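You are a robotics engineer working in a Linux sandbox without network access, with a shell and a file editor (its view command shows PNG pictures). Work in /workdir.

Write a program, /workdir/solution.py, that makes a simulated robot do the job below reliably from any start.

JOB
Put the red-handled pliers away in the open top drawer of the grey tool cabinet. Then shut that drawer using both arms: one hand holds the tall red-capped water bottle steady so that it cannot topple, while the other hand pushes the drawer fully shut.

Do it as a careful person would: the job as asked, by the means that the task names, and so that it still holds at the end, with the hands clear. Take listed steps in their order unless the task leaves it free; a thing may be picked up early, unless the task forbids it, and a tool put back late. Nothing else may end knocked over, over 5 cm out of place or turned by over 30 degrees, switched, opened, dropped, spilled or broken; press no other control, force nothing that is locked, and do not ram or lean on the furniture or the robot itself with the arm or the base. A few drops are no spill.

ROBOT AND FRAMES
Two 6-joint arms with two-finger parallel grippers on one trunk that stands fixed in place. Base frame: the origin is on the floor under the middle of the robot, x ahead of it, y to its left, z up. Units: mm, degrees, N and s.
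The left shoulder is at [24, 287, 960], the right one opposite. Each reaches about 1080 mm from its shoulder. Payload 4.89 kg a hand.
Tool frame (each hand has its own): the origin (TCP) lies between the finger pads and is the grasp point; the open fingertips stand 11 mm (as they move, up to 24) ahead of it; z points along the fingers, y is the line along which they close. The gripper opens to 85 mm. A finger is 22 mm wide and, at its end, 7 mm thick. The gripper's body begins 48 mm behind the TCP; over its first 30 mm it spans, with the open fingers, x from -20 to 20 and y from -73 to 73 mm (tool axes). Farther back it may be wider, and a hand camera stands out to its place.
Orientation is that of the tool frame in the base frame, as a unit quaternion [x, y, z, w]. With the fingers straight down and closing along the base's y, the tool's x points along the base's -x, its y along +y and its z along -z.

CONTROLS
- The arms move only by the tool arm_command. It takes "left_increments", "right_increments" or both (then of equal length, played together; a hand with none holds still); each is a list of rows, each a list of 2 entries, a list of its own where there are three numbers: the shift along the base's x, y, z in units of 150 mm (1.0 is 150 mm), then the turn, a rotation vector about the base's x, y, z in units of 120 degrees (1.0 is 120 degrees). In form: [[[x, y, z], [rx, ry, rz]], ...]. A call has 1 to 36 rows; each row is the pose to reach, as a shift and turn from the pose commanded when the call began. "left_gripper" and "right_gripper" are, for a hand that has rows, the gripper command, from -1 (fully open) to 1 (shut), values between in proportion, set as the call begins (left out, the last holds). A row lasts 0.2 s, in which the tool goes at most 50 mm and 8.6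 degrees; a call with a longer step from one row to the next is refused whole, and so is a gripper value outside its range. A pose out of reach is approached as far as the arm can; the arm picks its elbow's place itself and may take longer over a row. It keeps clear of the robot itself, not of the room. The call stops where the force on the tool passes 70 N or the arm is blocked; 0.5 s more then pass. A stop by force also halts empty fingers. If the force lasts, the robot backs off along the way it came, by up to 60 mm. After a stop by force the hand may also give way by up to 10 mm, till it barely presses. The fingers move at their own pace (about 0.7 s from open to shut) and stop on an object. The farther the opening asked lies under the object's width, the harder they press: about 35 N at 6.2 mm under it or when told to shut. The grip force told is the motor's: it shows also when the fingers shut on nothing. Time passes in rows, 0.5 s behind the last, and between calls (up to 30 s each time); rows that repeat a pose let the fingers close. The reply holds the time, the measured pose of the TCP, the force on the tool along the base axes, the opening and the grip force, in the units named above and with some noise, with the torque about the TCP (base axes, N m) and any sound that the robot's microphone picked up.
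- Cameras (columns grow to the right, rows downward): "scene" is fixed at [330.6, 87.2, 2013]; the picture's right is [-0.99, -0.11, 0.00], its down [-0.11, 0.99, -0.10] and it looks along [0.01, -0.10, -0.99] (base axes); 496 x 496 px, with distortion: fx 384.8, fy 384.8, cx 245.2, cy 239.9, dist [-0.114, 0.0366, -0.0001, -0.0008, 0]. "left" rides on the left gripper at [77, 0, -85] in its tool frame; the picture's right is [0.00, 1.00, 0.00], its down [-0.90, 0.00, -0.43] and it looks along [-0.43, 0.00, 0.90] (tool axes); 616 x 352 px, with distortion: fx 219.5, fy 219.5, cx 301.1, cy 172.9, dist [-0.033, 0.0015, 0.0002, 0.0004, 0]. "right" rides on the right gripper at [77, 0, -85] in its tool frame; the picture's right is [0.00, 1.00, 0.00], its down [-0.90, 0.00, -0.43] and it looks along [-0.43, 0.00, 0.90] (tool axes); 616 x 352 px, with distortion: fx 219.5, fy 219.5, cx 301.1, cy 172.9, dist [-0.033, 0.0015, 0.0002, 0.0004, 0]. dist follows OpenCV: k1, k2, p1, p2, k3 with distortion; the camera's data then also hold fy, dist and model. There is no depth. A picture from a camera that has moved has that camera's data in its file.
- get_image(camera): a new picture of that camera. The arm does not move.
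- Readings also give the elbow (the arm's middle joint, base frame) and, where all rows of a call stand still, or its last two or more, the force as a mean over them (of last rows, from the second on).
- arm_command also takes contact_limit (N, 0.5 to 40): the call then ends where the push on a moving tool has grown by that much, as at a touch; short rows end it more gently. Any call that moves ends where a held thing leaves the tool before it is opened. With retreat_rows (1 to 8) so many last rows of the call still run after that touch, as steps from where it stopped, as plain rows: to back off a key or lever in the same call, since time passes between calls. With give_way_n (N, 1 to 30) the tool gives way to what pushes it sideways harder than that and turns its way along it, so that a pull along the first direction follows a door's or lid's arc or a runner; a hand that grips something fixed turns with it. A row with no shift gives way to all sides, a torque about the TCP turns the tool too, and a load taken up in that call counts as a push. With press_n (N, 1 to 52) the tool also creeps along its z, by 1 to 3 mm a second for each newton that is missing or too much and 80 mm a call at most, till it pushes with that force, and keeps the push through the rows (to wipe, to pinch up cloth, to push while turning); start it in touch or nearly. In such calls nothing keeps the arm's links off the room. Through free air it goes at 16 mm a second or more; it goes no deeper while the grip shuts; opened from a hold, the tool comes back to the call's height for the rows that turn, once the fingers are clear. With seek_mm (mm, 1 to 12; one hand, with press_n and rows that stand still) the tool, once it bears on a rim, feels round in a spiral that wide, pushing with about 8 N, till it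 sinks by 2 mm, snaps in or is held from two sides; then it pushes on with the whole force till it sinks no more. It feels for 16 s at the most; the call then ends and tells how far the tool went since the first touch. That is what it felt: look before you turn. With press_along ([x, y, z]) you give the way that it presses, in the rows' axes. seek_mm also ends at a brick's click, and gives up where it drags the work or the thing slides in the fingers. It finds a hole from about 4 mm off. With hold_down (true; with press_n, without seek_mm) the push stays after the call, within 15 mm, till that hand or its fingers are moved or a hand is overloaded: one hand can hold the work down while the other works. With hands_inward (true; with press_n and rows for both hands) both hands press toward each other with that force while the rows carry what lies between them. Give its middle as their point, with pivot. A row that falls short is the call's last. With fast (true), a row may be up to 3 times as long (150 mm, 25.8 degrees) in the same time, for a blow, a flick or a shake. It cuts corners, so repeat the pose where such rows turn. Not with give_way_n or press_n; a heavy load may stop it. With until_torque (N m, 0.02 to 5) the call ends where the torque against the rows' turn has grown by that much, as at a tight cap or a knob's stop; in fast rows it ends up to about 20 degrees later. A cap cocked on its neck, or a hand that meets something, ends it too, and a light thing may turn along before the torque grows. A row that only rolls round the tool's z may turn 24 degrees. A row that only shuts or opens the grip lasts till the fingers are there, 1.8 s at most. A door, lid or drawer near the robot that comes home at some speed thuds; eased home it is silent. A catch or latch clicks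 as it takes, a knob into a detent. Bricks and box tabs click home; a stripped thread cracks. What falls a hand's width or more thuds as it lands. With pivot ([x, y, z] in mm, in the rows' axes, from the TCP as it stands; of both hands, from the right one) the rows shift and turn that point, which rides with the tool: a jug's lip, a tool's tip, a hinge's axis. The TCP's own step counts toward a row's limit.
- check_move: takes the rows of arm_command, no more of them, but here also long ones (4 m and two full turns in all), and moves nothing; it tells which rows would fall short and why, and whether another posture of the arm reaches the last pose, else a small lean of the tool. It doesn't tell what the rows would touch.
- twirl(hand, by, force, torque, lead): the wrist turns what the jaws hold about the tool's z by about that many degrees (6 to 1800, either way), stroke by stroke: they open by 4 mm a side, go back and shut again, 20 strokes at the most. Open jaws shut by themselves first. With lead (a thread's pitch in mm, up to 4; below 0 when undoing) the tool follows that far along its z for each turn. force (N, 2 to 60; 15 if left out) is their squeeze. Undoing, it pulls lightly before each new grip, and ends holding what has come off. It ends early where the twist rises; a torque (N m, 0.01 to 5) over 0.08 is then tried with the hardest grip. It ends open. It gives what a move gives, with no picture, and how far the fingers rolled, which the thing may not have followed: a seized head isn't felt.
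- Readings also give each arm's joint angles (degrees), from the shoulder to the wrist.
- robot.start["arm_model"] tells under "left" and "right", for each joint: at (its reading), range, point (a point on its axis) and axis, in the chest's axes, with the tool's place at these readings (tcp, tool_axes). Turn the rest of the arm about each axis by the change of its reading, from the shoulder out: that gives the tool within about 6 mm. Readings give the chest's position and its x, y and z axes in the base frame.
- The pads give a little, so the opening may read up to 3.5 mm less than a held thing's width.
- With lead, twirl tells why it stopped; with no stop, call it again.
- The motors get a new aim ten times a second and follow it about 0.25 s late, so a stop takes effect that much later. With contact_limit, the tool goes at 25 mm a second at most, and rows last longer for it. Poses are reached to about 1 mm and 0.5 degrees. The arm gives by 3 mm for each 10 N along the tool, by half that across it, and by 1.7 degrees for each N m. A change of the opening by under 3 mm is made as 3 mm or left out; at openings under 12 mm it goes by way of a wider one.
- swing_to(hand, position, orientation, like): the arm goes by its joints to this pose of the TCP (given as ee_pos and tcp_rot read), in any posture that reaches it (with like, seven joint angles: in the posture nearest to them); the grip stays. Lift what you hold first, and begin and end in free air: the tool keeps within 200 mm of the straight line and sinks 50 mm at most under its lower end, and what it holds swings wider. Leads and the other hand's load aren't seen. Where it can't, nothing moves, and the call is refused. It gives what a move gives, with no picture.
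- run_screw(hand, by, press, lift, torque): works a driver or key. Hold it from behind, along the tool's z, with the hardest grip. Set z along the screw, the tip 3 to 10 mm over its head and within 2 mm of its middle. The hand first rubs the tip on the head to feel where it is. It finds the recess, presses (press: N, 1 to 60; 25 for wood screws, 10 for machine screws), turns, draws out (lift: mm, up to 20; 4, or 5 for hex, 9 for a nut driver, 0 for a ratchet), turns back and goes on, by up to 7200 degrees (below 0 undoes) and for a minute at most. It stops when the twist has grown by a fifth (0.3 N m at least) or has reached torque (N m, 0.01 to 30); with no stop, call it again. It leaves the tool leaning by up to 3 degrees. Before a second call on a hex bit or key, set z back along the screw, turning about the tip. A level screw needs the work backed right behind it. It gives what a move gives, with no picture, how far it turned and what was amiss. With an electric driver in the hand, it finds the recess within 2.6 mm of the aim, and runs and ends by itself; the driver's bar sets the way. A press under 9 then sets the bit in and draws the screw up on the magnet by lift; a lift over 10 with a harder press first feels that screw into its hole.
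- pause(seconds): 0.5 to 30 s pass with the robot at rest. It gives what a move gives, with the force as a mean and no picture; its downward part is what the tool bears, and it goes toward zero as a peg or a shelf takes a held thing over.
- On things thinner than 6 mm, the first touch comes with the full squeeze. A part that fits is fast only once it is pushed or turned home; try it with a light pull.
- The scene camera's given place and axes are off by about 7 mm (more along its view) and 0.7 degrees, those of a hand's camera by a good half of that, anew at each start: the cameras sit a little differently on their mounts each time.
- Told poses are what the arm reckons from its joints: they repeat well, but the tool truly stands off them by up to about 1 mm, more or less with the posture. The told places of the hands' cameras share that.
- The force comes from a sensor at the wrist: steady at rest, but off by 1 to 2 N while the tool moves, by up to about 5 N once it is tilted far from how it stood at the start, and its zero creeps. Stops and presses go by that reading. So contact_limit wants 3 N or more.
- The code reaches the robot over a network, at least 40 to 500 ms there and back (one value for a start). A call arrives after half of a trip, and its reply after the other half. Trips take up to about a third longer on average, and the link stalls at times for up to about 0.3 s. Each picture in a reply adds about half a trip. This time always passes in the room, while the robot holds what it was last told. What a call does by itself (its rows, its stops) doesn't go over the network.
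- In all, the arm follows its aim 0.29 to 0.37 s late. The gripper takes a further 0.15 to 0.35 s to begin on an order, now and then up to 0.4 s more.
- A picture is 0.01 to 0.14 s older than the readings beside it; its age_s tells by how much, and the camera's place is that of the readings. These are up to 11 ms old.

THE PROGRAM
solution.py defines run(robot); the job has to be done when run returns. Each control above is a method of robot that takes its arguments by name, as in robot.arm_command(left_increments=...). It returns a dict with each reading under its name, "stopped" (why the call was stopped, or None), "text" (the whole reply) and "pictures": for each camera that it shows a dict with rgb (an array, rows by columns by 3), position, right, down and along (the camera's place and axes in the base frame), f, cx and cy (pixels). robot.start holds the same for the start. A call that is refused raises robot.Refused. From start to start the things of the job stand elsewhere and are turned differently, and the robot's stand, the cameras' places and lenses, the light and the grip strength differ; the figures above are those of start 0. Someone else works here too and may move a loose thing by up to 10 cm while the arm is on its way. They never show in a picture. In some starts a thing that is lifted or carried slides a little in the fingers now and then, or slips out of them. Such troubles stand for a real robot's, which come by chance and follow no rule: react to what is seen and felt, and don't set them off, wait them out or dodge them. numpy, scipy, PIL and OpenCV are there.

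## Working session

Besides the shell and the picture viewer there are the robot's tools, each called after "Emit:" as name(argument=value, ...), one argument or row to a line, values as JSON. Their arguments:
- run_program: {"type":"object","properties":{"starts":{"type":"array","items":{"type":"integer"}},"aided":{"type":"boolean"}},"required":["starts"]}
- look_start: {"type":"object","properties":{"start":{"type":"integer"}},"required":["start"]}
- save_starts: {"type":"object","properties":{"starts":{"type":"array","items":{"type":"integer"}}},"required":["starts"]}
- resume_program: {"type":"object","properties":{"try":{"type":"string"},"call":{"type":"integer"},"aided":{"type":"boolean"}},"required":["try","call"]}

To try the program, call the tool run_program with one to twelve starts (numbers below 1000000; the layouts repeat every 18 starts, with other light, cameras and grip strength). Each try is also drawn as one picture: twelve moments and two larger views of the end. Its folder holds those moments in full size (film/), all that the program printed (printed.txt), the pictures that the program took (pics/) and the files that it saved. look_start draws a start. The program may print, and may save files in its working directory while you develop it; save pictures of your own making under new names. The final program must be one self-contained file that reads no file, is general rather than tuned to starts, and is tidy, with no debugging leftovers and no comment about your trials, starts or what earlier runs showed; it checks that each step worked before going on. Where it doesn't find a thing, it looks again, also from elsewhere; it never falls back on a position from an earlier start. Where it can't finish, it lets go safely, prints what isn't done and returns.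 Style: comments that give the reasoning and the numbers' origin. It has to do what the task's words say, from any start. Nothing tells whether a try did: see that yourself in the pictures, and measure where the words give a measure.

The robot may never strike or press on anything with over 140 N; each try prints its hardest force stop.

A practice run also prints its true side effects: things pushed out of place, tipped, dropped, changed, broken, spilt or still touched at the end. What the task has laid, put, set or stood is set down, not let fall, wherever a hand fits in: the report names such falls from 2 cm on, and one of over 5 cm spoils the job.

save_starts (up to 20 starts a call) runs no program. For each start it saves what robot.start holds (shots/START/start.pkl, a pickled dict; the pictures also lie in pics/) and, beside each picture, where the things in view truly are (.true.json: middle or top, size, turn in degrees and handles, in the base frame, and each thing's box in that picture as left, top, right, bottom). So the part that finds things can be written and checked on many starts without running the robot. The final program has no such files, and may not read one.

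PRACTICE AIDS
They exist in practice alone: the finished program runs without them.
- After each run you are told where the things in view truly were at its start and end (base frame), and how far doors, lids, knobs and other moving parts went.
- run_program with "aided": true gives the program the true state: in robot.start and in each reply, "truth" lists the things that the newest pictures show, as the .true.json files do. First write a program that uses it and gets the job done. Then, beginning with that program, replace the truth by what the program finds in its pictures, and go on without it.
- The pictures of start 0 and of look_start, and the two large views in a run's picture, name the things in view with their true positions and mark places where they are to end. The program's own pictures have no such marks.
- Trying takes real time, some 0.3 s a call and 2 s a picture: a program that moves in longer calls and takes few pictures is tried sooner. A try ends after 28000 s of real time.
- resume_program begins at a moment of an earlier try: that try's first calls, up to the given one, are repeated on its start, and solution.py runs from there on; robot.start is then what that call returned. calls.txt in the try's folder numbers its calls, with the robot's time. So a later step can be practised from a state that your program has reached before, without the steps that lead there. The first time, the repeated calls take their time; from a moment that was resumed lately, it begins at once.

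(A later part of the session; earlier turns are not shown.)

```bash
cd /workdir; ls; ls dev src; wc -l src/* solution.py; cat dev/build.sh
```

```text
__pycache__
dev
pics
runs
shots
solution.py
src
start0
tmp
dev:
build.sh
collect.py
common.py
ed.py
exp.py
exp2.py
exp3.py
exp4.py
exp5.py
exp6.py
exp7.py
exp8.py
fits.pkl
kin0.py
ov.py
sol.py
sol_old.py
sol_v4.py
t1.py
t2.py
t3.py
tcams.py
tcarry.py
tdrag.py
tdrawer.py
thold.py
tmark.py
tov.py
tpl.py
tplan.py
tsee.py
tstance.py
tstance2.py
tstress.py
tthings.py
twrong.py
unused.py
v1.py
v2.py
v3.py
v4.py

src:
10_head.py
20_arm.py
30_plan.py
40_see.py
50_drive.py
60_job.py
   136 src/10_head.py
   165 src/20_arm.py
   368 src/30_plan.py
   330 src/40_see.py
    75 src/50_drive.py
   369 src/60_job.py
  1443 solution.py
  2886 total
#!/bin/bash
# build.sh [extra file]: joins the parts into solution.py
cd /workdir; cat src/[0-9]*.py > dev/sol.py; cat dev/sol.py $1 > solution.py
```

```bash
cd /workdir; cat src/10_head* src/20_arm* src/30_plan*
```

```text
"""Put the pliers into the open top drawer, then push the drawer shut while the other hand holds the bottle.

Outline:
  1. Draw both arms back, find the cabinet, and correct the three cameras on its rim and on the finger pads.
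  2. Find the pliers, grip them by the handles, carry them low and lay them on the drawer's floor.
  3. Take the bottle by its body with one hand and ease the drawer home with the other.
  4. Let go, draw back and look at the result.
The controller keeps the arms off the robot but not off the room, so every move is first checked against a
model of the arms and of what the cameras found.

Units are mm, N and radians unless a name or comment says degrees. The cabinet's frame has its origin on the
floor under the middle of the top, u pointing the way the drawer shuts, v to the left of that, and z up.
"""
from contextlib import suppress
from dataclasses import dataclass, replace
from itertools import product

import cv2
import numpy as np
from scipy.ndimage import map_coordinates
from scipy.optimize import least_squares, minimize
from scipy.spatial.transform import Rotation, Slerp

rad = np.radians
UP = np.array([0.0, 0.0, 1.0])
HANDS = ("left", "right")
OTHER = {"left": "right", "right": "left"}

# Sizes of the cabinet; heights were measured by touch, the rest with the hand cameras.
TOP_U, TOP_V, RIM = 230.0, 340.0, 9.0      # half depth and half width of the top, thickness of its rim
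MAT_Z, RIM_Z = 960.0, 970.0                # the black mat and the rim round it
FLOOR_Z, FRONT_Z = 852.0, 928.0            # the drawer's floor, and the top of its front and pull
DRAWER_V, FRONT_V, PULL_V = 300.0, 315.0, 290.0   # half widths of the drawer's inside, its front and its pull
FRONT_IN, PULL_OUT = -212.0, -263.0        # u of the front's inner face and of the pull's lip, drawer shut
DRAWER_TRAVEL = 375.0
INSIDE_SHOWS = 35.0                        # till the drawer is out this far, the top hides its inside
WALL_U = 250.0                             # the cabinet stands against a wall

# Sizes of the loose things, measured with the hand cameras.
BOTTLE_WIDTH = 76.0                        # a cylinder up to 165 mm over the mat, then a cone to the cap
CAP_Z, CAP_RADIUS, CAP_HEIGHT = MAT_Z + 231.5, 17.5, 26.0
HANDLE_RADIUS = 8.0                        # of the pliers' handles, and so the height of their middle
# The pliers' own axes: origin at the rivet, x toward the jaws. The centre line of a red handle when they are shut,
# from its rear end to its front end, and the tip of the jaws.
HANDLE_X = np.array([-137.0, -112.0, -88.0, -72.0, -56.0, -38.0, -32.0])
HANDLE_Y = np.array([19.8, 20.7, 20.4, 19.4, 17.6, 14.7, 13.7])
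JAW_X, STEEL_TOP = 43.0, 13.0
BALANCE_X = -48.0                          # here the pads lie wholly on the sleeves, next to the centre of mass
HEAD_X, HEAD_WIDTH = 12.0, 24.0            # the middle of the steel head, and its width there


class Trouble(Exception):
    """A step cannot be done; the text says why."""


class NoWay(Trouble):
    """No free way to a pose was found; the arm has not moved."""


def unit(angle):
    """Level unit vector(s) with this heading."""
    angle = np.asarray(angle, float)
    return np.stack([np.cos(angle), np.sin(angle), np.zeros_like(angle)], -1)


def about(axis, angle):
    """Rotation matrices about the x (0), y (1) or z (2) axis, for any array of angles."""
    angle = np.asarray(angle, float)
    vectors = angle.reshape(-1, 1) * np.eye(3)[axis]
    return Rotation.from_rotvec(vectors).as_matrix().reshape(angle.shape + (3, 3))


def wrap(angle):
    return (angle + np.pi) % (2 * np.pi) - np.pi


def dot(a, b):
    return np.einsum("...i,...i->...", a, b)


def norm(a):
    return np.sqrt(dot(a, a))


def grid(*axes):
    """Every combination of the given values, as one flat array for each axis."""
    return [a.ravel() for a in np.meshgrid(*axes, indexing="ij")]


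@dataclass(frozen=True)
class Place:
    """A level frame in the base frame: where a thing lies and how it is turned."""
    x: float
    y: float
    yaw: float = 0.0

    def to_base(self, points):
        return np.asarray(points, float) @ about(2, self.yaw).T + [self.x, self.y, 0.0]

    def to_local(self, points):
        return (np.asarray(points, float) - [self.x, self.y, 0.0]) @ about(2, self.yaw)

    def at(self, z):
        return np.array([self.x, self.y, z])

    def apart(self, other):
        return float(np.hypot(self.x - other.x, self.y - other.y))


@dataclass(frozen=True)
class Pliers:
    """Where the pliers lie, the height of what they lie on, and how far they gape: their hinge is loose."""
    place: Place
    floor: float
    spread: float = 0.0

    def same(self, other, shift, turn):
        return (self.floor == other.floor and self.place.apart(other.place) < shift
                and abs(wrap(self.place.yaw - other.place.yaw)) + abs(self.spread - other.spread) / 2 < turn)


def both_halves(points, spread):
    """Points (x, y) of the half of the shut pliers whose handle is at +y, and their mirror images, at this spread."""
    half = np.asarray(points, float) @ about(2, -spread / 2)[:2, :2].T
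    return np.r_[half, half * [1, -1]]


@dataclass
class World:
    """What is known of the room; None for what has not been found."""
    cabinet: Place = None
    drawer: float = 0.0          # how far the drawer stands out
    bottle: Place = None
    marker: Place = None


# ---------------------------------------------------------------------------------------------------------------
# The arms
# ---------------------------------------------------------------------------------------------------------------

DOWN = np.diag([-1.0, 1.0, -1.0])          # fingers straight down, closing along y, camera toward -x
FULL_OPENING = 85.0
PAD_HALF = 11.0                            # a finger is 22 mm wide


def tool_axes(heading, lean, side=0.0):
    """Fingers down, leant by `lean` toward `heading` and by `side` across it; the camera rides behind."""
    return about(2, heading) @ about(0, side) @ about(1, -np.asarray(lean)) @ DOWN


def fingertip(opening):
    """How far the fingertips stand ahead of the TCP: they swing on an arc from 11 mm (open) to 24 mm (shut)."""
    return 24.0 - 13.0 * (opening / FULL_OPENING) ** 2.3


def hand_balls(opening):
    """The hand as balls (x, y, z, radius in tool axes): the pads, and the rest with the camera."""
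    half, tip = opening / 2, fingertip(opening)
    pads = [(x, s * (half + out), tip - back, 6.0)
            for s, x, (out, back) in product((-1, 1), (-5, 5), ((4, 6), (7, 17), (7, 30)))]
    rest = [(55, 0, -122, 15)]                                        # the camera's bracket
    for s in (-1, 1):
        joint, knuckle = np.array([half + 15, tip - 55]), np.array([57, -70 - 0.26 * opening])
        rest += [(0, s * y, z, 17) for y, z in np.linspace(joint, knuckle, 3)]
        rest += [(0, s * 18, -74, 26), (84, s * 8, -107, 25), (-40, s * 8, -110, 25)]   # palm, camera, back box
    return np.array(pads, float), np.array(rest, float)


class Arm:
    """Closed-form kinematics of one arm in its elbow-up posture, for arrays of poses."""

    def __init__(self, hand, start):
        model = start["arm_model"][hand]
        point, axis = np.array(model["point"]), np.array(model["axis"])
        self.side = np.sign(axis[0][2])                       # the arms mirror each other
        self.base = point[0] + start["chest position"]

        def across(a, b):                                     # length in the arm's plane
            return norm(np.cross(point[a] - point[b], axis[1]))
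        self.upper, self.fore = across(3, 1), across(4, 3)
        self.offset = abs(dot(point[5] - point[0], axis[1]))  # of the wrist, sideways from that plane
        self.wrist = abs(dot(point[6] - point[5], axis[5]))
        self.tool = abs(dot(np.array(model["tcp"]) - point[5], axis[6]))
        # The joints' ranges less 5 degrees, narrowed to stay off the stretched elbow and the straight wrist.
        self.low, self.high = rad(np.delete(model["range"], 2, 0) + [5, -5]).T
        self.low[[2, 4]], self.high[4] = rad([11, 22]), rad(158)

    def skeleton(self, q):
        """Inward normal of the arm's plane, elbow, first wrist joint, second wrist axis, wrist centre, tool axes."""
        q1, q2, q3, q4, q5, q6 = np.moveaxis(q, -1, 0)[..., None]
        out = unit(self.side * q1[..., 0])
        inward = self.side * np.cross(UP, out)
        elbow = self.base + self.upper * (np.sin(q2) * out + np.cos(q2) * UP)
        wrist = elbow + self.fore * (np.sin(q2 + q3) * out + np.cos(q2 + q3) * UP)
        dip = q2 + q3 - q4
        link = np.cos(dip) * out - np.sin(dip) * UP
        z = np.cos(q5) * inward - np.sin(q5) * (np.sin(dip) * out + np.cos(dip) * UP)
        x = -np.cos(q6) * link - np.sin(q6) * self.side * np.cross(z, link)
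        centre = wrist + self.offset * inward + self.wrist * link
        return inward, elbow, wrist, link, centre, np.stack([x, np.cross(z, x), z], -1)

    def pose(self, q):
        *_, centre, axes = self.skeleton(q)
        return centre + self.tool * axes[..., 2], axes

    def joints(self, tcp, axes):
        """Joint angles for tool poses; NaN where a pose is out of reach or outside the joints' ranges."""
        x, z = axes[..., 0], axes[..., 2]
        centre = tcp - self.tool * z - self.base
        with np.errstate(invalid="ignore"):
            radius = np.sqrt(centre[..., 0] ** 2 + centre[..., 1] ** 2 - self.offset ** 2)
            heading = np.arctan2(centre[..., 1], centre[..., 0]) - self.side * np.arctan2(self.offset, radius)
            out = unit(heading)
            dip = np.arctan2(-dot(z, out), -z[..., 2])
            link = np.cos(dip)[..., None] * out - np.sin(dip)[..., None] * UP
            ahead, high = radius - self.wrist * np.cos(dip), centre[..., 2] + self.wrist * np.sin(dip)
            q3 = np.arccos((ahead ** 2 + high ** 2 - self.upper ** 2 - self.fore ** 2) / (2 * self.upper * self.fore))
            q2 = np.arctan2(ahead, high) - np.arctan2(self.fore * np.sin(q3), self.upper + self.fore * np.cos(q3))
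            q5 = np.arccos(self.side * dot(z, np.cross(UP, out)))
            q6 = np.arctan2(-self.side * dot(x, np.cross(z, link)), -dot(x, link))
            q = np.stack([self.side * heading, q2, q3, q2 + q3 - dip, q5, q6], -1)
            # A wrist close over the base would make the first joint race.
            good = np.all((q >= self.low) & (q <= self.high), -1) & (radius > 90)
        return np.where(good[..., None], q, np.nan)

    def links(self, q):
        """The links as rods (end, end, radius), from the shoulder out; sizes as measured in the pictures and, from
        the forearm on, by touch. The forearm's wrist end is 60 mm in radius by touch, far stouter than it looks.
        The force sensor feels nothing that meets a link, so these rods have 4 mm added all round."""
        inward, elbow, wrist, link, centre, axes = self.skeleton(q)
        base, corner, z = np.broadcast_to(self.base, elbow.shape), wrist + self.offset * inward, axes[..., 2]
        end, ahead = wrist + 7 * inward, (wrist - elbow) / self.fore
        return [(base, base + 160 * inward, 65),
                (base + 138 * inward, elbow + 138 * inward, 54),
                (elbow + 160 * inward, elbow + 10 * inward, 64),
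                (elbow + 7 * inward, end, 45),
                (end - 45 * ahead, end + 8 * ahead, 65),
                (end, corner, 44),
                (corner - 25 * link, centre, 44),
                (centre - 25 * z, centre + 125 * z, 42)]

    def rods(self, q):
        """The whole arm as rods, to stand in the other arm's way; the hand is one rod wide enough for its fingers."""
        tcp, axes = self.pose(q)
        camera = tcp + axes @ [84, 0, -107]
        return self.links(q) + [(tcp - 75 * axes[..., 2], tcp - 35 * axes[..., 2], 72), (camera, camera, 33)]


def rod_gap(centres, radii, rod):
    """Gap between balls and a rod."""
    a, b, radius = rod
    offset, ab = centres - a[..., None, :], (b - a)[..., None, :]
    part = np.clip(dot(offset, ab) / np.maximum(dot(ab, ab), 1e-9), 0, 1)
    return norm(offset - part[..., None] * ab) - radii - radius


def box_gap(centres, radii, box):
    """Gap between balls and a box given as (low corner, high corner)."""
    x, y, z = (np.maximum(low - centres[..., i], centres[..., i] - high) for i, (low, high) in enumerate(zip(*box)))
    outside = np.sqrt(np.maximum(x, 0) ** 2 + np.maximum(y, 0) ** 2 + np.maximum(z, 0) ** 2)
    return outside + np.minimum(np.maximum(np.maximum(x, y), z), 0) - radii


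def furniture(drawer):
    """Boxes in the cabinet's frame: the two faces that the fingertips work on, and all that must not be touched."""
    front = FRONT_IN - drawer
    faces = [((-TOP_U, -TOP_V, 0), (TOP_U, TOP_V, MAT_Z)),
             ((front, -DRAWER_V, FLOOR_Z - 25), (-TOP_U, DRAWER_V, FLOOR_Z))]
    solid = [((PULL_OUT - drawer, -FRONT_V, FLOOR_Z - 25), (front, FRONT_V, FRONT_Z)),
             ((-TOP_U, -TOP_V, 0), (RIM - TOP_U, TOP_V, RIM_Z)),
             ((TOP_U - RIM, -TOP_V, 0), (TOP_U, TOP_V, RIM_Z)),
             ((-TOP_U, TOP_V - RIM, 0), (TOP_U, TOP_V, RIM_Z)),
             ((-TOP_U, -TOP_V - 60, 0), (TOP_U, RIM - TOP_V, RIM_Z)),          # with the handle on that side
             ((front, DRAWER_V, FLOOR_Z - 25), (-TOP_U, FRONT_V, FRONT_Z)),
             ((front, -FRONT_V, FLOOR_Z - 25), (-TOP_U, -DRAWER_V, FRONT_Z)),
             ((PULL_OUT, -PULL_V, 0), (-TOP_U, PULL_V, FLOOR_Z - 25)),         # the lower drawers' pulls
             ((WALL_U, -3000, 0), (WALL_U + 500, 3000, 3000))]
    return faces, solid


def bottle_rods(bottle):
    return [(bottle.at(MAT_Z), bottle.at(MAT_Z + 155), 39), (bottle.at(MAT_Z + 175), bottle.at(MAT_Z + 175), 32),
            (bottle.at(MAT_Z + 190), bottle.at(CAP_Z), 22)]


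def marker_rods(world):
    return [(*world.marker.to_base([[-58, 0, MAT_Z + 9], [58, 0, MAT_Z + 9]]), 10)] if world.marker else []


# The shut pliers as balls of a handle's radius, in their own frame.
PLIERS_BALLS = np.insert(both_halves(np.r_[np.c_[HANDLE_X + 4, HANDLE_Y], [(-10, 5), (10, -5), (JAW_X - 7, 0)]], 0),
                         2, HANDLE_RADIUS, 1)

# The robot's own plate, mast and head, in the base frame.
TRUNK = [((-125, -560, 700), (165, 560, 800)), ((-120, -28, 800), (-64, 28, 1300)),
         ((-220, -130, 1250), (0, 130, 1600))]

# Gaps are kept by kind, each with its own least value.
FACES, SOLID, BOTTLE, MARKER, ROBOT = range(5)


# ---------------------------------------------------------------------------------------------------------------
# Planning
# ---------------------------------------------------------------------------------------------------------------

# Least gaps (FACES, SOLID, BOTTLE, MARKER, ROBOT) for close work and for free travel, and the gaps from which on
# more room is of no worth. Things are known to about 3 mm, and the balls and rods are a little oversize.
NEED_WORK = np.array([-2.0, 5.0, 12.0, 1.0, 10.0])
< truncated lines 309-448 >
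...pe(-1, 6), opening).reshape(len(ways), -1, 5)
            steps = norm(np.diff(arm.pose(ways)[0], axis=1)) + 100 * norm(np.diff(ways, axis=1))
            short = np.sum((np.maximum(AMPLE_TRAVEL - gaps, 0) / AMPLE_TRAVEL) ** 2, -1)
            cost = np.sum(steps * (1 + 8 * (short[:, 1:] + short[:, :-1])), 1)
            return np.where(np.all(gaps >= need, (1, 2)), cost, np.inf), ways

        for vias, spread in ((1, 14), (1, 28), (2, 22), (2, 40)):
            part = np.linspace(0, 1, vias + 2)[:, None]
            corners = np.repeat((start + part * (goal - start))[None], 100, 0)
            scatter = self.random.normal(0, rad(spread), (99, vias, 6)) * [0.6, 1, 1, 1, 0.6, 0.6]
            corners[1:, 1:-1] = np.clip(corners[1:, 1:-1] + scatter, arm.low, arm.high)
            rough = rate(corners, 12)[0]
            cost, ways = rate(corners[np.argsort(rough)[:8]], 70)
            if np.isfinite(cost.min()):
                return ways[np.argmin(cost)]
        raise NoWay(f"there is no free way for the {hand} arm")

    def raised(self, hand, tcp, height):
        """The TCP lifted off a grip pose. Near the end of its reach the arm can only rise if it also draws in:
        by 0.45 mm for each mm, once it has gone straight up to HOVER_FREE."""
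        outward = (tcp - self.arms[hand].base) * [1, 1, 0]
        reach = norm(outward)[..., None]
        drawn_in = 0.45 * max(height - HOVER_FREE, 0) * np.clip((reach - 780) / 60, 0, 1)
        return tcp + height * UP - drawn_in * outward / reach

    def descent(self, hand, tcp, heights=(HOVER_HIGH, HOVER_LOW, HOVER_FREE, 0)):
        """TCP places on the way down to a grip pose, at these heights over it."""
        return np.stack([self.raised(hand, tcp, height) for height in heights], -2)

    def has_room(self, hand, tcp, axes, opening):
        """Whether the way down to a grip pose is free."""
        return np.isfinite(self.crowding(hand, self.descent(hand, tcp)[None], axes[None, None], opening)[0])

    def grips(self, pliers, firm):
        """(cost, grip) of the grips on the pliers that are within reach and clear of the other things, best first.

        The best is upright, square to the handles and on their front end, by the centre of mass. For reach or
        room the hand may lean along the pliers, which only turns the pads on them, and lean across them a little,
        as long as the higher pad still gets below their middle. Unless the grip has to be `firm`, it may also come
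        askew, or take the handles' rear or the narrow head; the pliers may tip or slide in such a grip.
        """
        along, flip, lean, side, skew = grid([-34.0, -40.0, BALANCE_X, -66.0] + ([] if firm else [-87.0, HEAD_X]),
                                             [0, np.pi], rad(np.arange(-48, 49, 8)), rad([-7, -3.5, 0, 3.5, 7]),
                                             [0.0] if firm else rad(np.arange(-50, 51, 10)))
        # The handles widen toward the rear, so the pads' rear edges meet them first, shut or gaping.
        head, rear = along > 0, along - PAD_HALF / np.cos(lean)
        gaping = both_halves(np.c_[HANDLE_X, HANDLE_Y], pliers.spread)[:len(HANDLE_X)]
        width = np.where(head, HEAD_WIDTH, 2 * (np.interp(rear, HANDLE_X, HANDLE_Y) + HANDLE_RADIUS))
        gape = np.where(head, HEAD_WIDTH + 30 * pliers.spread, 2 * (np.interp(rear - 2, *gaping.T) + HANDLE_RADIUS))
        axes = tool_axes(flip + skew, lean, side)
        # The lowest corner of the shut pads ends 1.5 mm over the floor; the part of the pads beside the pliers'
        # middle, 5 mm higher, is at `along`.
        corner = np.stack([PAD_HALF * np.sign(lean), -(width / 2 + 4) * np.sign(side), fingertip(width - 4)], -1)
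        touch = np.stack([np.clip(lean / rad(40), -1, 1) * 6, 0 * lean, fingertip(width - 4) - 5], -1)
        tcp = along[:, None] * [1, 0, 0] - np.einsum("nij,nj->ni", axes, touch)
        tcp[:, 2] = 1.5 - dot(axes[:, 2], corner)
        base_tcp, base_axes = pliers.place.to_base(tcp) + pliers.floor * UP, about(2, pliers.place.yaw) @ axes
        awkward = ((along - BALANCE_X) / 25) ** 2 + (lean / rad(30)) ** 2 + (side / rad(5)) ** 2 + (skew / rad(11)) ** 2
        awkward += (np.maximum(lean - rad(16), 0) / rad(24)) ** 2       # on the low side the camera sees too flatly
        found = []
        for hand, (opening, tight) in product(HANDS, ((FULL_OPENING, 0.0), (68.0, 1.5), (48.0, 3.0))):
            way = self.descent(hand, base_tcp)
            room = opening - gape / np.cos(skew) - 2 * PAD_HALF * np.abs(np.tan(skew))
            own = awkward + tight + (np.maximum(22 - room, 0) / 10) ** 2
            # Putting the fingers where they have failed before would most likely fail again.
            own += sum(3.0 * (np.abs(along - grip.along) < 15) for grip in self.failed if grip.opening == opening)
            order = np.flatnonzero(room > 8)
            order = order[~np.isnan(self.arms[hand].joints(way[order], base_axes[order, None])).any((1, 2))]
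            order, count = order[np.argsort(own[order])], 0
            for batch in np.array_split(order, len(order) // 250 + 1):
                cost = own[batch] + self.crowding(hand, way[batch], base_axes[batch, None], opening)
                found += [(c, Grip(hand, tcp[i], axes[i], opening, width[i], along[i], skew[i], firm))
                          for c, i in zip(cost, batch) if np.isfinite(c)]
                count += np.isfinite(cost).sum()
                if count > 40:
                    break
        return sorted(found, key=lambda pair: pair[0])

    def carry(self, grip, tcp, axes):
        """The way from the lifted pose to over the drawer: (cost, TCP places, axes, TCP on its floor), or None.

        The hand only turns about the vertical, so the pliers stay level. The way stays over the top and the
        drawer, so that pliers which slip do not reach the floor of the room.
        """
        world, load, yaw = self.world, grip.load(), grip.yaw(axes)
        us = (FRONT_IN - world.drawer - TOP_U) / 2 + np.array([-20, 0, 20])        # about the middle of the opening
        u, v, turn = grid(us, np.arange(-160, 161, 40), rad(np.arange(-200, 201, 10)))
        turned = about(2, turn) @ axes
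        middle = np.array([(JAW_X + HANDLE_X[0]) / 2, 0, 0])
        ends = world.cabinet.to_base(np.c_[u, v, 0 * u + FLOOR_Z]) + about(2, yaw + turn) @ (grip.tcp - middle)
        above = ends * [1, 1, 0] + tcp[2] * UP
        crosswise = np.abs(np.cos(yaw + turn - world.cabinet.yaw))
        cost = 2 * crosswise ** 2 + np.abs(turn) / 2 + norm(above - tcp) / 300 + (v / 250) ** 2
        keep = np.flatnonzero(crosswise < 0.8)
        column = np.linspace(above[keep], ends[keep], 5, axis=1)
        cost = cost[keep] + self.crowding(grip.hand, column, turned[keep, None], grip.width + RELEASE, load=load)
        best = np.argsort(cost)[:min(40, np.isfinite(cost).sum())]
        if not len(best):
            return None

        # The ways are cubic curves in (x, y, z, turn): straight to each of the best places, then bent, and last
        # also arched, for where the wrist has to pass over the bottle.
        part = np.linspace(0, 1, 25)[:, None]
        pulls = np.c_[3 * part * (1 - part) ** 2, 3 * part ** 2 * (1 - part)]
        choices = []
        for bend, arch, count in ((0, 0, len(best)), (1, 0, 120), (2, 0, 120), (1, 1, 120), (2, 2, 120)):
            picks = np.resize(best, count)
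            bends = self.random.normal(0, 1, (count, 2, 4)) * [70 * bend, 70 * bend, 90 * arch, rad(20) * bend]
            bends[..., 2] = np.abs(bends[..., 2])
            bends = pulls @ bends
            way = tcp + part * (above[keep[picks], None] - tcp) + bends[..., :3]
            way_axes = about(2, turn[keep[picks], None] * part[:, 0] + bends[..., 3]) @ axes
            u, v, _ = np.moveaxis(world.cabinet.to_local(way), -1, 0)
            inside = (np.abs(v) < np.where(u > -TOP_U, TOP_V, DRAWER_V - 60)) & (u > FRONT_IN - world.drawer + 60)
            # Height costs more than a detour does, because pliers that slip would fall farther.
            detour = norm(bends[..., :3]).max(1) / 100 + bends[..., 2].max(1) / 40
            total = np.where(inside.all(1), cost[picks] + detour, np.inf)
            total += self.crowding(grip.hand, way, way_axes, grip.width, load=load)
            i = np.argmin(total)
            if np.isfinite(total[i]):
                choices.append((total[i], way[i], way_axes[i], ends[keep[picks[i]]]))
                if bend or total[i] < cost.min() + 0.7:
                    break
        return min(choices, key=lambda choice: choice[0], default=None)

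    def drag(self, grip, tcp, axes):
        """The way over the mat from the grip pose to where the hand can come straight down on the handles:
        (cost, TCP places, axes), or None."""
        hand = grip.hand
        u, v, turn = grid(np.arange(-120, 121, 40), np.arange(-240, 241, 40), rad(np.arange(-60, 61, 20)))
        ends = self.world.cabinet.to_base(np.c_[u, v, 0 * u + MAT_Z + grip.tcp[2]])
        part = np.linspace(0, 1, 10)[:, None]
        way, way_axes = tcp + part * (ends[:, None] - tcp), about(2, turn[:, None] * part[:, 0]) @ axes
        upright = np.array([BALANCE_X, 0, 1.5 + fingertip(grip.width)])
        again = self.descent(hand, ends + way_axes[:, -1] @ ((upright - grip.tcp) @ grip.axes))
        headings = grip.yaw(axes) + turn[:, None]
        cost = norm(ends - tcp) / 200 + np.abs(turn) / 2
        cost += 2 * np.minimum(*(self.crowding(hand, again, tool_axes(headings + flip, 0.0), FULL_OPENING)
                                 for flip in (0, np.pi)))
        # The first pose is left out: the pliers may lie closer to something than any way may pass.
        best = np.argsort(cost)[:min(100, np.isfinite(cost).sum())]
        cost = cost[best] + self.crowding(hand, way[best, 1:], way_axes[best, 1:], grip.width + RELEASE, load=grip.load())
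        if not np.isfinite(cost).any():
            return None
        return cost.min(), way[best[np.argmin(cost)]], way_axes[best[np.argmin(cost)]]

    def sweeps_clear(self, grip, pliers):
        """Whether the pliers meet nothing as they turn in the shutting fingers."""
        world, points = self.world, pliers.place.to_base(grip.turned()) + pliers.floor * UP
        gaps = [box_gap(world.cabinet.to_local(points), HANDLE_RADIUS, box) for box in furniture(world.drawer)[1]]
        gaps += [rod_gap(points, HANDLE_RADIUS, rod) for rod in bottle_rods(world.bottle) + marker_rods(world)]
        return grip.skew == 0 or np.min(gaps) > 2

    def pick(self, pliers, firm):
        """The grip that is best together with the move that follows it, a carry or else a drag; or None."""
        tried, best, least = [], None, np.inf
        for cost, grip in self.grips(pliers, firm):
            if cost + 1 > least or len(tried) == 12:          # a short, straight move with ample room costs 1
                break
            tcp, axes = grip.pose(pliers)
            # Grips of one hand with much the same axes fare alike on that move.
            alike = any(hand == grip.hand and np.trace(other.T @ axes) > 2.93 for hand, other in tried)
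            if not alike and self.sweeps_clear(grip, pliers):
                tried.append((grip.hand, axes))
                lifted = self.raised(grip.hand, tcp, HOVER_LOW)
                plan = self.carry(grip, lifted, axes) if firm else self.drag(grip, tcp, axes)
                if plan and cost + plan[0] < least:
                    best, least = grip, cost + plan[0]
        return best

    def hold_way(self, axes, distances):
        """TCP places on the level way in to the bottle, at these distances from its axis."""
        forward = axes[..., 2] * [1, 1, 0]
        forward = forward / norm(forward)[..., None]
        return self.world.bottle.at(HOLD_Z) - np.asarray(distances, float)[:, None] * forward[..., None, :]

    def holds(self, hand):
        """(cost, tool axes) of the side grips on the bottle, best first. They close level, and dip by at least
        18 degrees, which keeps the wrist over the top, and at most 36, which keeps the palm off the shoulder."""
        outward = self.world.bottle.at(0) - self.arms[hand].base
        swing, dip = grid(rad(np.arange(-70, 71, 10)), rad([18, 24, 30, 36]))
        axes = tool_axes(np.arctan2(outward[1], outward[0]) + swing, np.pi / 2 - dip)
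        way = self.hold_way(axes, [HOLD_FAR, HOLD_NEAR, 40, HOLD_SHORT])
        cost = self.crowding(hand, way, axes[:, None], FULL_OPENING, holding=True)
        cost += (swing / rad(50)) ** 2 + ((dip - rad(21)) / rad(14)) ** 2 + (norm(outward[:2]) / 600) ** 2
        return [(cost[i], axes[i]) for i in np.argsort(cost) if np.isfinite(cost[i])]

    def push(self, hand, other=None):
        """The best push on the pull with the shut fingers: (cost, TCP before it, TCP once it is home, tool axes)."""
        world = self.world
        v, lean, twist = grid(np.arange(-220, 221, 55), rad([0, 12, 24]), rad([-30, 0, 30]))
        axes = tool_axes(world.cabinet.yaw + twist, lean)
        # The fingertips' leading corner meets the lip, which is 22 mm high, 14 mm under its top.
        corners = axes @ np.array([[-PAD_HALF, y, fingertip(0)] for y in (-7, 7)]).T
        lead = np.einsum("j,njk->nk", unit(world.cabinet.yaw), corners).max(1)
        home = world.cabinet.to_base(np.c_[PULL_OUT - lead, v, FRONT_Z - 14 - corners[:, 2].mean(1)])
        inward = unit(world.cabinet.yaw)
        start = home - (max(world.drawer, INSIDE_SHOWS) + PUSH_RUN_UP) * inward
        cost = (v / 200) ** 2 + ((lean - rad(12)) / rad(20)) ** 2 + (twist / rad(25)) ** 2
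        cost += self.crowding(hand, np.stack([start + PUSH_DROP * UP, start], 1), axes[:, None], 0, other=other)
        for out in np.linspace(world.drawer, 0, 4):
            # The drawer is taken as running ahead of the fingers, so that their own touch does not count.
            cost += self.crowding(hand, (home - out * inward)[:, None], axes[:, None], 0, other=other,
                                  world=replace(world, drawer=out - PUSH_RUN_UP)) / 2
        best = np.argmin(cost)
        return cost[best], start[best], home[best], axes[best]

    def hold_and_push(self):
        """Which hand holds the bottle and with what tool axes, so that the other can push."""
        choices = []
        for hand in HANDS:
            for cost, axes in self.holds(hand)[:8]:
                if choices and cost > min(choice[0] for choice in choices):
                    break
                held = self.arms[hand].joints(self.hold_way(axes, [HOLD_SHORT])[0], axes)
                choices.append((cost + self.push(OTHER[hand], held)[0], hand, axes))
        choices = [choice for choice in choices if np.isfinite(choice[0])]
        if not choices:
            raise Trouble("no hand can hold the bottle while the other reaches the drawer")
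        return min(choices, key=lambda choice: choice[0])[1:]
```

```bash
cd /workdir; sed -n 1,155p src/30_plan.py
```

```text
# ---------------------------------------------------------------------------------------------------------------
# Planning
# ---------------------------------------------------------------------------------------------------------------

# Least gaps (FACES, SOLID, BOTTLE, MARKER, ROBOT) for close work and for free travel, and the gaps from which on
# more room is of no worth. Things are known to about 3 mm, and the balls and rods are a little oversize.
NEED_WORK = np.array([-2.0, 5.0, 12.0, 1.0, 10.0])
NEED_TRAVEL = np.array([20.0, 15.0, 25.0, 15.0, 15.0])
AMPLE_WORK = np.array([-2.0, 25.0, 60.0, 12.0, 50.0])
AMPLE_TRAVEL = np.array([60.0, 50.0, 120.0, 40.0, 60.0])

HOVER_HIGH, HOVER_LOW = 110.0, 45.0   # over the grip pose: heights to look from; the lower is the carrying height
HOVER_FREE = 20.0                     # from this height on the fingers are over the handles
HOLD_Z = MAT_Z + 142.0                # high on the bottle's cylinder, with the whole pad still on it
HOLD_SHORT = 6.0                      # the TCP stays this far short of the bottle's axis, so the palm is clear of it
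HOLD_FAR, HOLD_NEAR = 125.0, 80.0     # distances to look at the bottle from; nearer, the palm hides the cap
HOLD_TIPS = 58.0                      # here the open fingertips are still 9 mm short of the bottle
PUSH_RUN_UP, PUSH_DROP = 25.0, 70.0   # the fingers come down this far before the pull, and from this height
RELEASE = 14.0                        # the fingers open by this much to let the pliers go


@dataclass
class Grip:
    """A grip on the pliers: the TCP and the tool's axes in the pliers' frame, the opening to come with and the
    width to expect. The pads meet them at `along`, turned by `skew`. Only a firm grip is trusted to carry them."""
    hand: str
    tcp: np.ndarray
    axes: np.ndarray
    opening: float
    width: float
    along: float
    skew: float
    firm: bool

    def pose(self, pliers):
        return pliers.place.to_base(self.tcp) + pliers.floor * UP, about(2, pliers.place.yaw) @ self.axes

    def turned(self):
        """The pliers' balls at the farthest that the shutting fingers turn them: by 0.6 of the skew, as measured."""
        pivot = np.array([self.along, 0, 0])
        return (PLIERS_BALLS - pivot) @ about(2, 0.6 * self.skew).T + pivot

    def load(self):
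        """The shut pliers as balls in tool axes, wherever they may be in the fingers."""
        balls = np.r_[PLIERS_BALLS, self.turned()] if self.skew else PLIERS_BALLS
        return np.insert((balls - self.tcp) @ self.axes, 3, HANDLE_RADIUS, 1)

    def yaw(self, axes):
        """The heading of the held pliers, for these tool axes."""
        x, y, _ = axes @ self.axes[0]
        return np.arctan2(y, x)


class Planner:
    """Chooses poses and ways that the arms can reach and that keep clear of everything known."""

    def __init__(self, arms, world, joints_now):
        self.arms, self.world, self.joints_now = arms, world, joints_now
        self.random = np.random.default_rng(0)
        self.failed = []                 # grips that were blocked on the way down or did not take

    def gaps(self, hand, q, opening, load=None, other=None, world=None, holding=False):
        """The least gap of each kind for each set of joint angles (n, 6); hugely negative where they are NaN.

        `other` stands for the other arm's joints. With `holding`, the hand itself may be at the bottle.
        """
        world, arm = world or self.world, self.arms[hand]
        result = np.full((len(q), 5), -1e3)
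        valid = ~np.isnan(q[:, 0])
        if not valid.any():
            return result
        q = q[valid]
        tcp, axes = arm.pose(q)
        pads, rest = hand_balls(opening)
        if load is not None:
            pads = np.r_[pads, load]
        balls = np.r_[pads, rest]
        centres, radii = [tcp[:, None] + balls[:, :3] @ np.swapaxes(axes, 1, 2)], [balls[:, 3]]
        links = arm.links(q)
        for (a, b, radius), count in zip(links[::-1], (6, 5, 6, 3, 14, 4, 8, 4)):
            centres.append(a[:, None] + np.linspace(0, 1, count)[:, None] * (b - a)[:, None])
            radii.append(np.full(count, float(radius)))
        lower_wrist = sum(len(r) for r in radii[:3])          # the hand and the last two links can meet their own arm
        centres, radii = np.concatenate(centres, 1), np.concatenate(radii)
        tips, body, beyond_hand = slice(len(pads)), slice(len(pads), None), slice(len(balls), None)
        gaps = np.full((len(q), 5), 1e3)

        def note(kind, measure, obstacle, points=centres, part=slice(None)):
            gaps[:, kind] = np.minimum(gaps[:, kind], measure(points[:, part], radii[part], obstacle).min(1))

        if world.cabinet:
            local = world.cabinet.to_local(centres)
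            faces, solid = furniture(world.drawer)
            for box in faces:
                note(FACES, box_gap, box, local, tips)
                note(SOLID, box_gap, box, local, body)
            for box in solid:
                note(SOLID, box_gap, box, local)
        if world.bottle:
            for rod in bottle_rods(world.bottle):
                note(BOTTLE, rod_gap, rod, part=beyond_hand if holding else slice(None))
        else:                                                 # till the bottle is found, it may stand anywhere ahead
            note(BOTTLE, box_gap, ((200, -3000, 0), (3000, 3000, CAP_Z + CAP_HEIGHT / 2)), part=slice(lower_wrist))
        for rod in marker_rods(world):
            note(MARKER, rod_gap, rod)
        for box in TRUNK:
            note(ROBOT, box_gap, box)
        for rod in links[:2] + [(arm.base - 160 * UP, arm.base, 70)]:
            note(ROBOT, rod_gap, rod, part=slice(lower_wrist))
        for rod in links[3:5]:
            note(ROBOT, rod_gap, rod, part=slice(len(balls)))
        for rod in self.arms[OTHER[hand]].rods(self.joints_now(OTHER[hand]) if other is None else other):
            note(ROBOT, rod_gap, rod)
        result[valid] = gaps
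        return result

    def crowding(self, hand, tcp, axes, opening, **scene):
        """A cost for each of n ways of m tool poses (n, m, ...): 0 with ample room, infinite where one is barred."""
        tcp, axes = np.broadcast_arrays(tcp[..., None], axes)
        q = self.arms[hand].joints(tcp[..., 0], axes)
        cost = np.full(len(q), np.inf)
        # A jump of a joint between neighbouring poses means that the wrist would have to unwind on the way.
        good = ~np.isnan(q).any((1, 2)) & np.all(np.abs(np.diff(q, axis=1)) < rad(70), (1, 2))
        gaps = np.full((len(q), 5), np.inf)
        # The last pose is the tightest as a rule; checking it first spares most of the work on barred ways.
        for poses in (q[:, -1:], q[:, :-1]):
            if good.any() and poses.size:
                least = self.gaps(hand, poses[good].reshape(-1, 6), opening, **scene).reshape(good.sum(), -1, 5).min(1)
                gaps[good] = np.minimum(gaps[good], least)
                good &= np.all(gaps >= NEED_WORK, 1)
        short = np.maximum(AMPLE_WORK - gaps[good], 0) / np.maximum(AMPLE_WORK - NEED_WORK, 1)
        strain = np.maximum(rad(28) - q[good][..., 2].min(1), 0) / rad(17)          # a nearly stretched elbow
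        cost[good] = 3 * np.sum(short ** 2, 1) + strain ** 2
        return cost

    def travel(self, hand, goal, opening):
        """Joint angles along a free way from where the arm is to `goal`: straight, or by one or two via points."""
        arm, start = self.arms[hand], self.joints_now(hand)
        ends = self.gaps(hand, np.array([start, goal]), opening)
        # The ends may be closer to things than free travel allows; the way must then just not get much closer.
        need = np.minimum(NEED_TRAVEL, ends.min(0) - 3)

        def rate(corners, count):
            part = np.linspace(0, 1, count)[:, None]
            ways = np.concatenate([corners[:, [i]] + part * (corners[:, [i + 1]] - corners[:, [i]])
                                   for i in range(corners.shape[1] - 1)], 1)
            gaps = self.gaps(hand, ways.reshape(-1, 6), opening).reshape(len(ways), -1, 5)
            steps = norm(np.diff(arm.pose(ways)[0], axis=1)) + 100 * norm(np.diff(ways, axis=1))
            short = np.sum((np.maximum(AMPLE_TRAVEL - gaps, 0) / AMPLE_TRAVEL) ** 2, -1)
            cost = np.sum(steps * (1 + 8 * (short[:, 1:] + short[:, :-1])), 1)
            return np.where(np.all(gaps >= need, (1, 2)), cost, np.inf), ways

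        for vias, spread in ((1, 14), (1, 28), (2, 22), (2, 40)):
            part = np.linspace(0, 1, vias + 2)[:, None]
            corners = np.repeat((start + part * (goal - start))[None], 100, 0)
```

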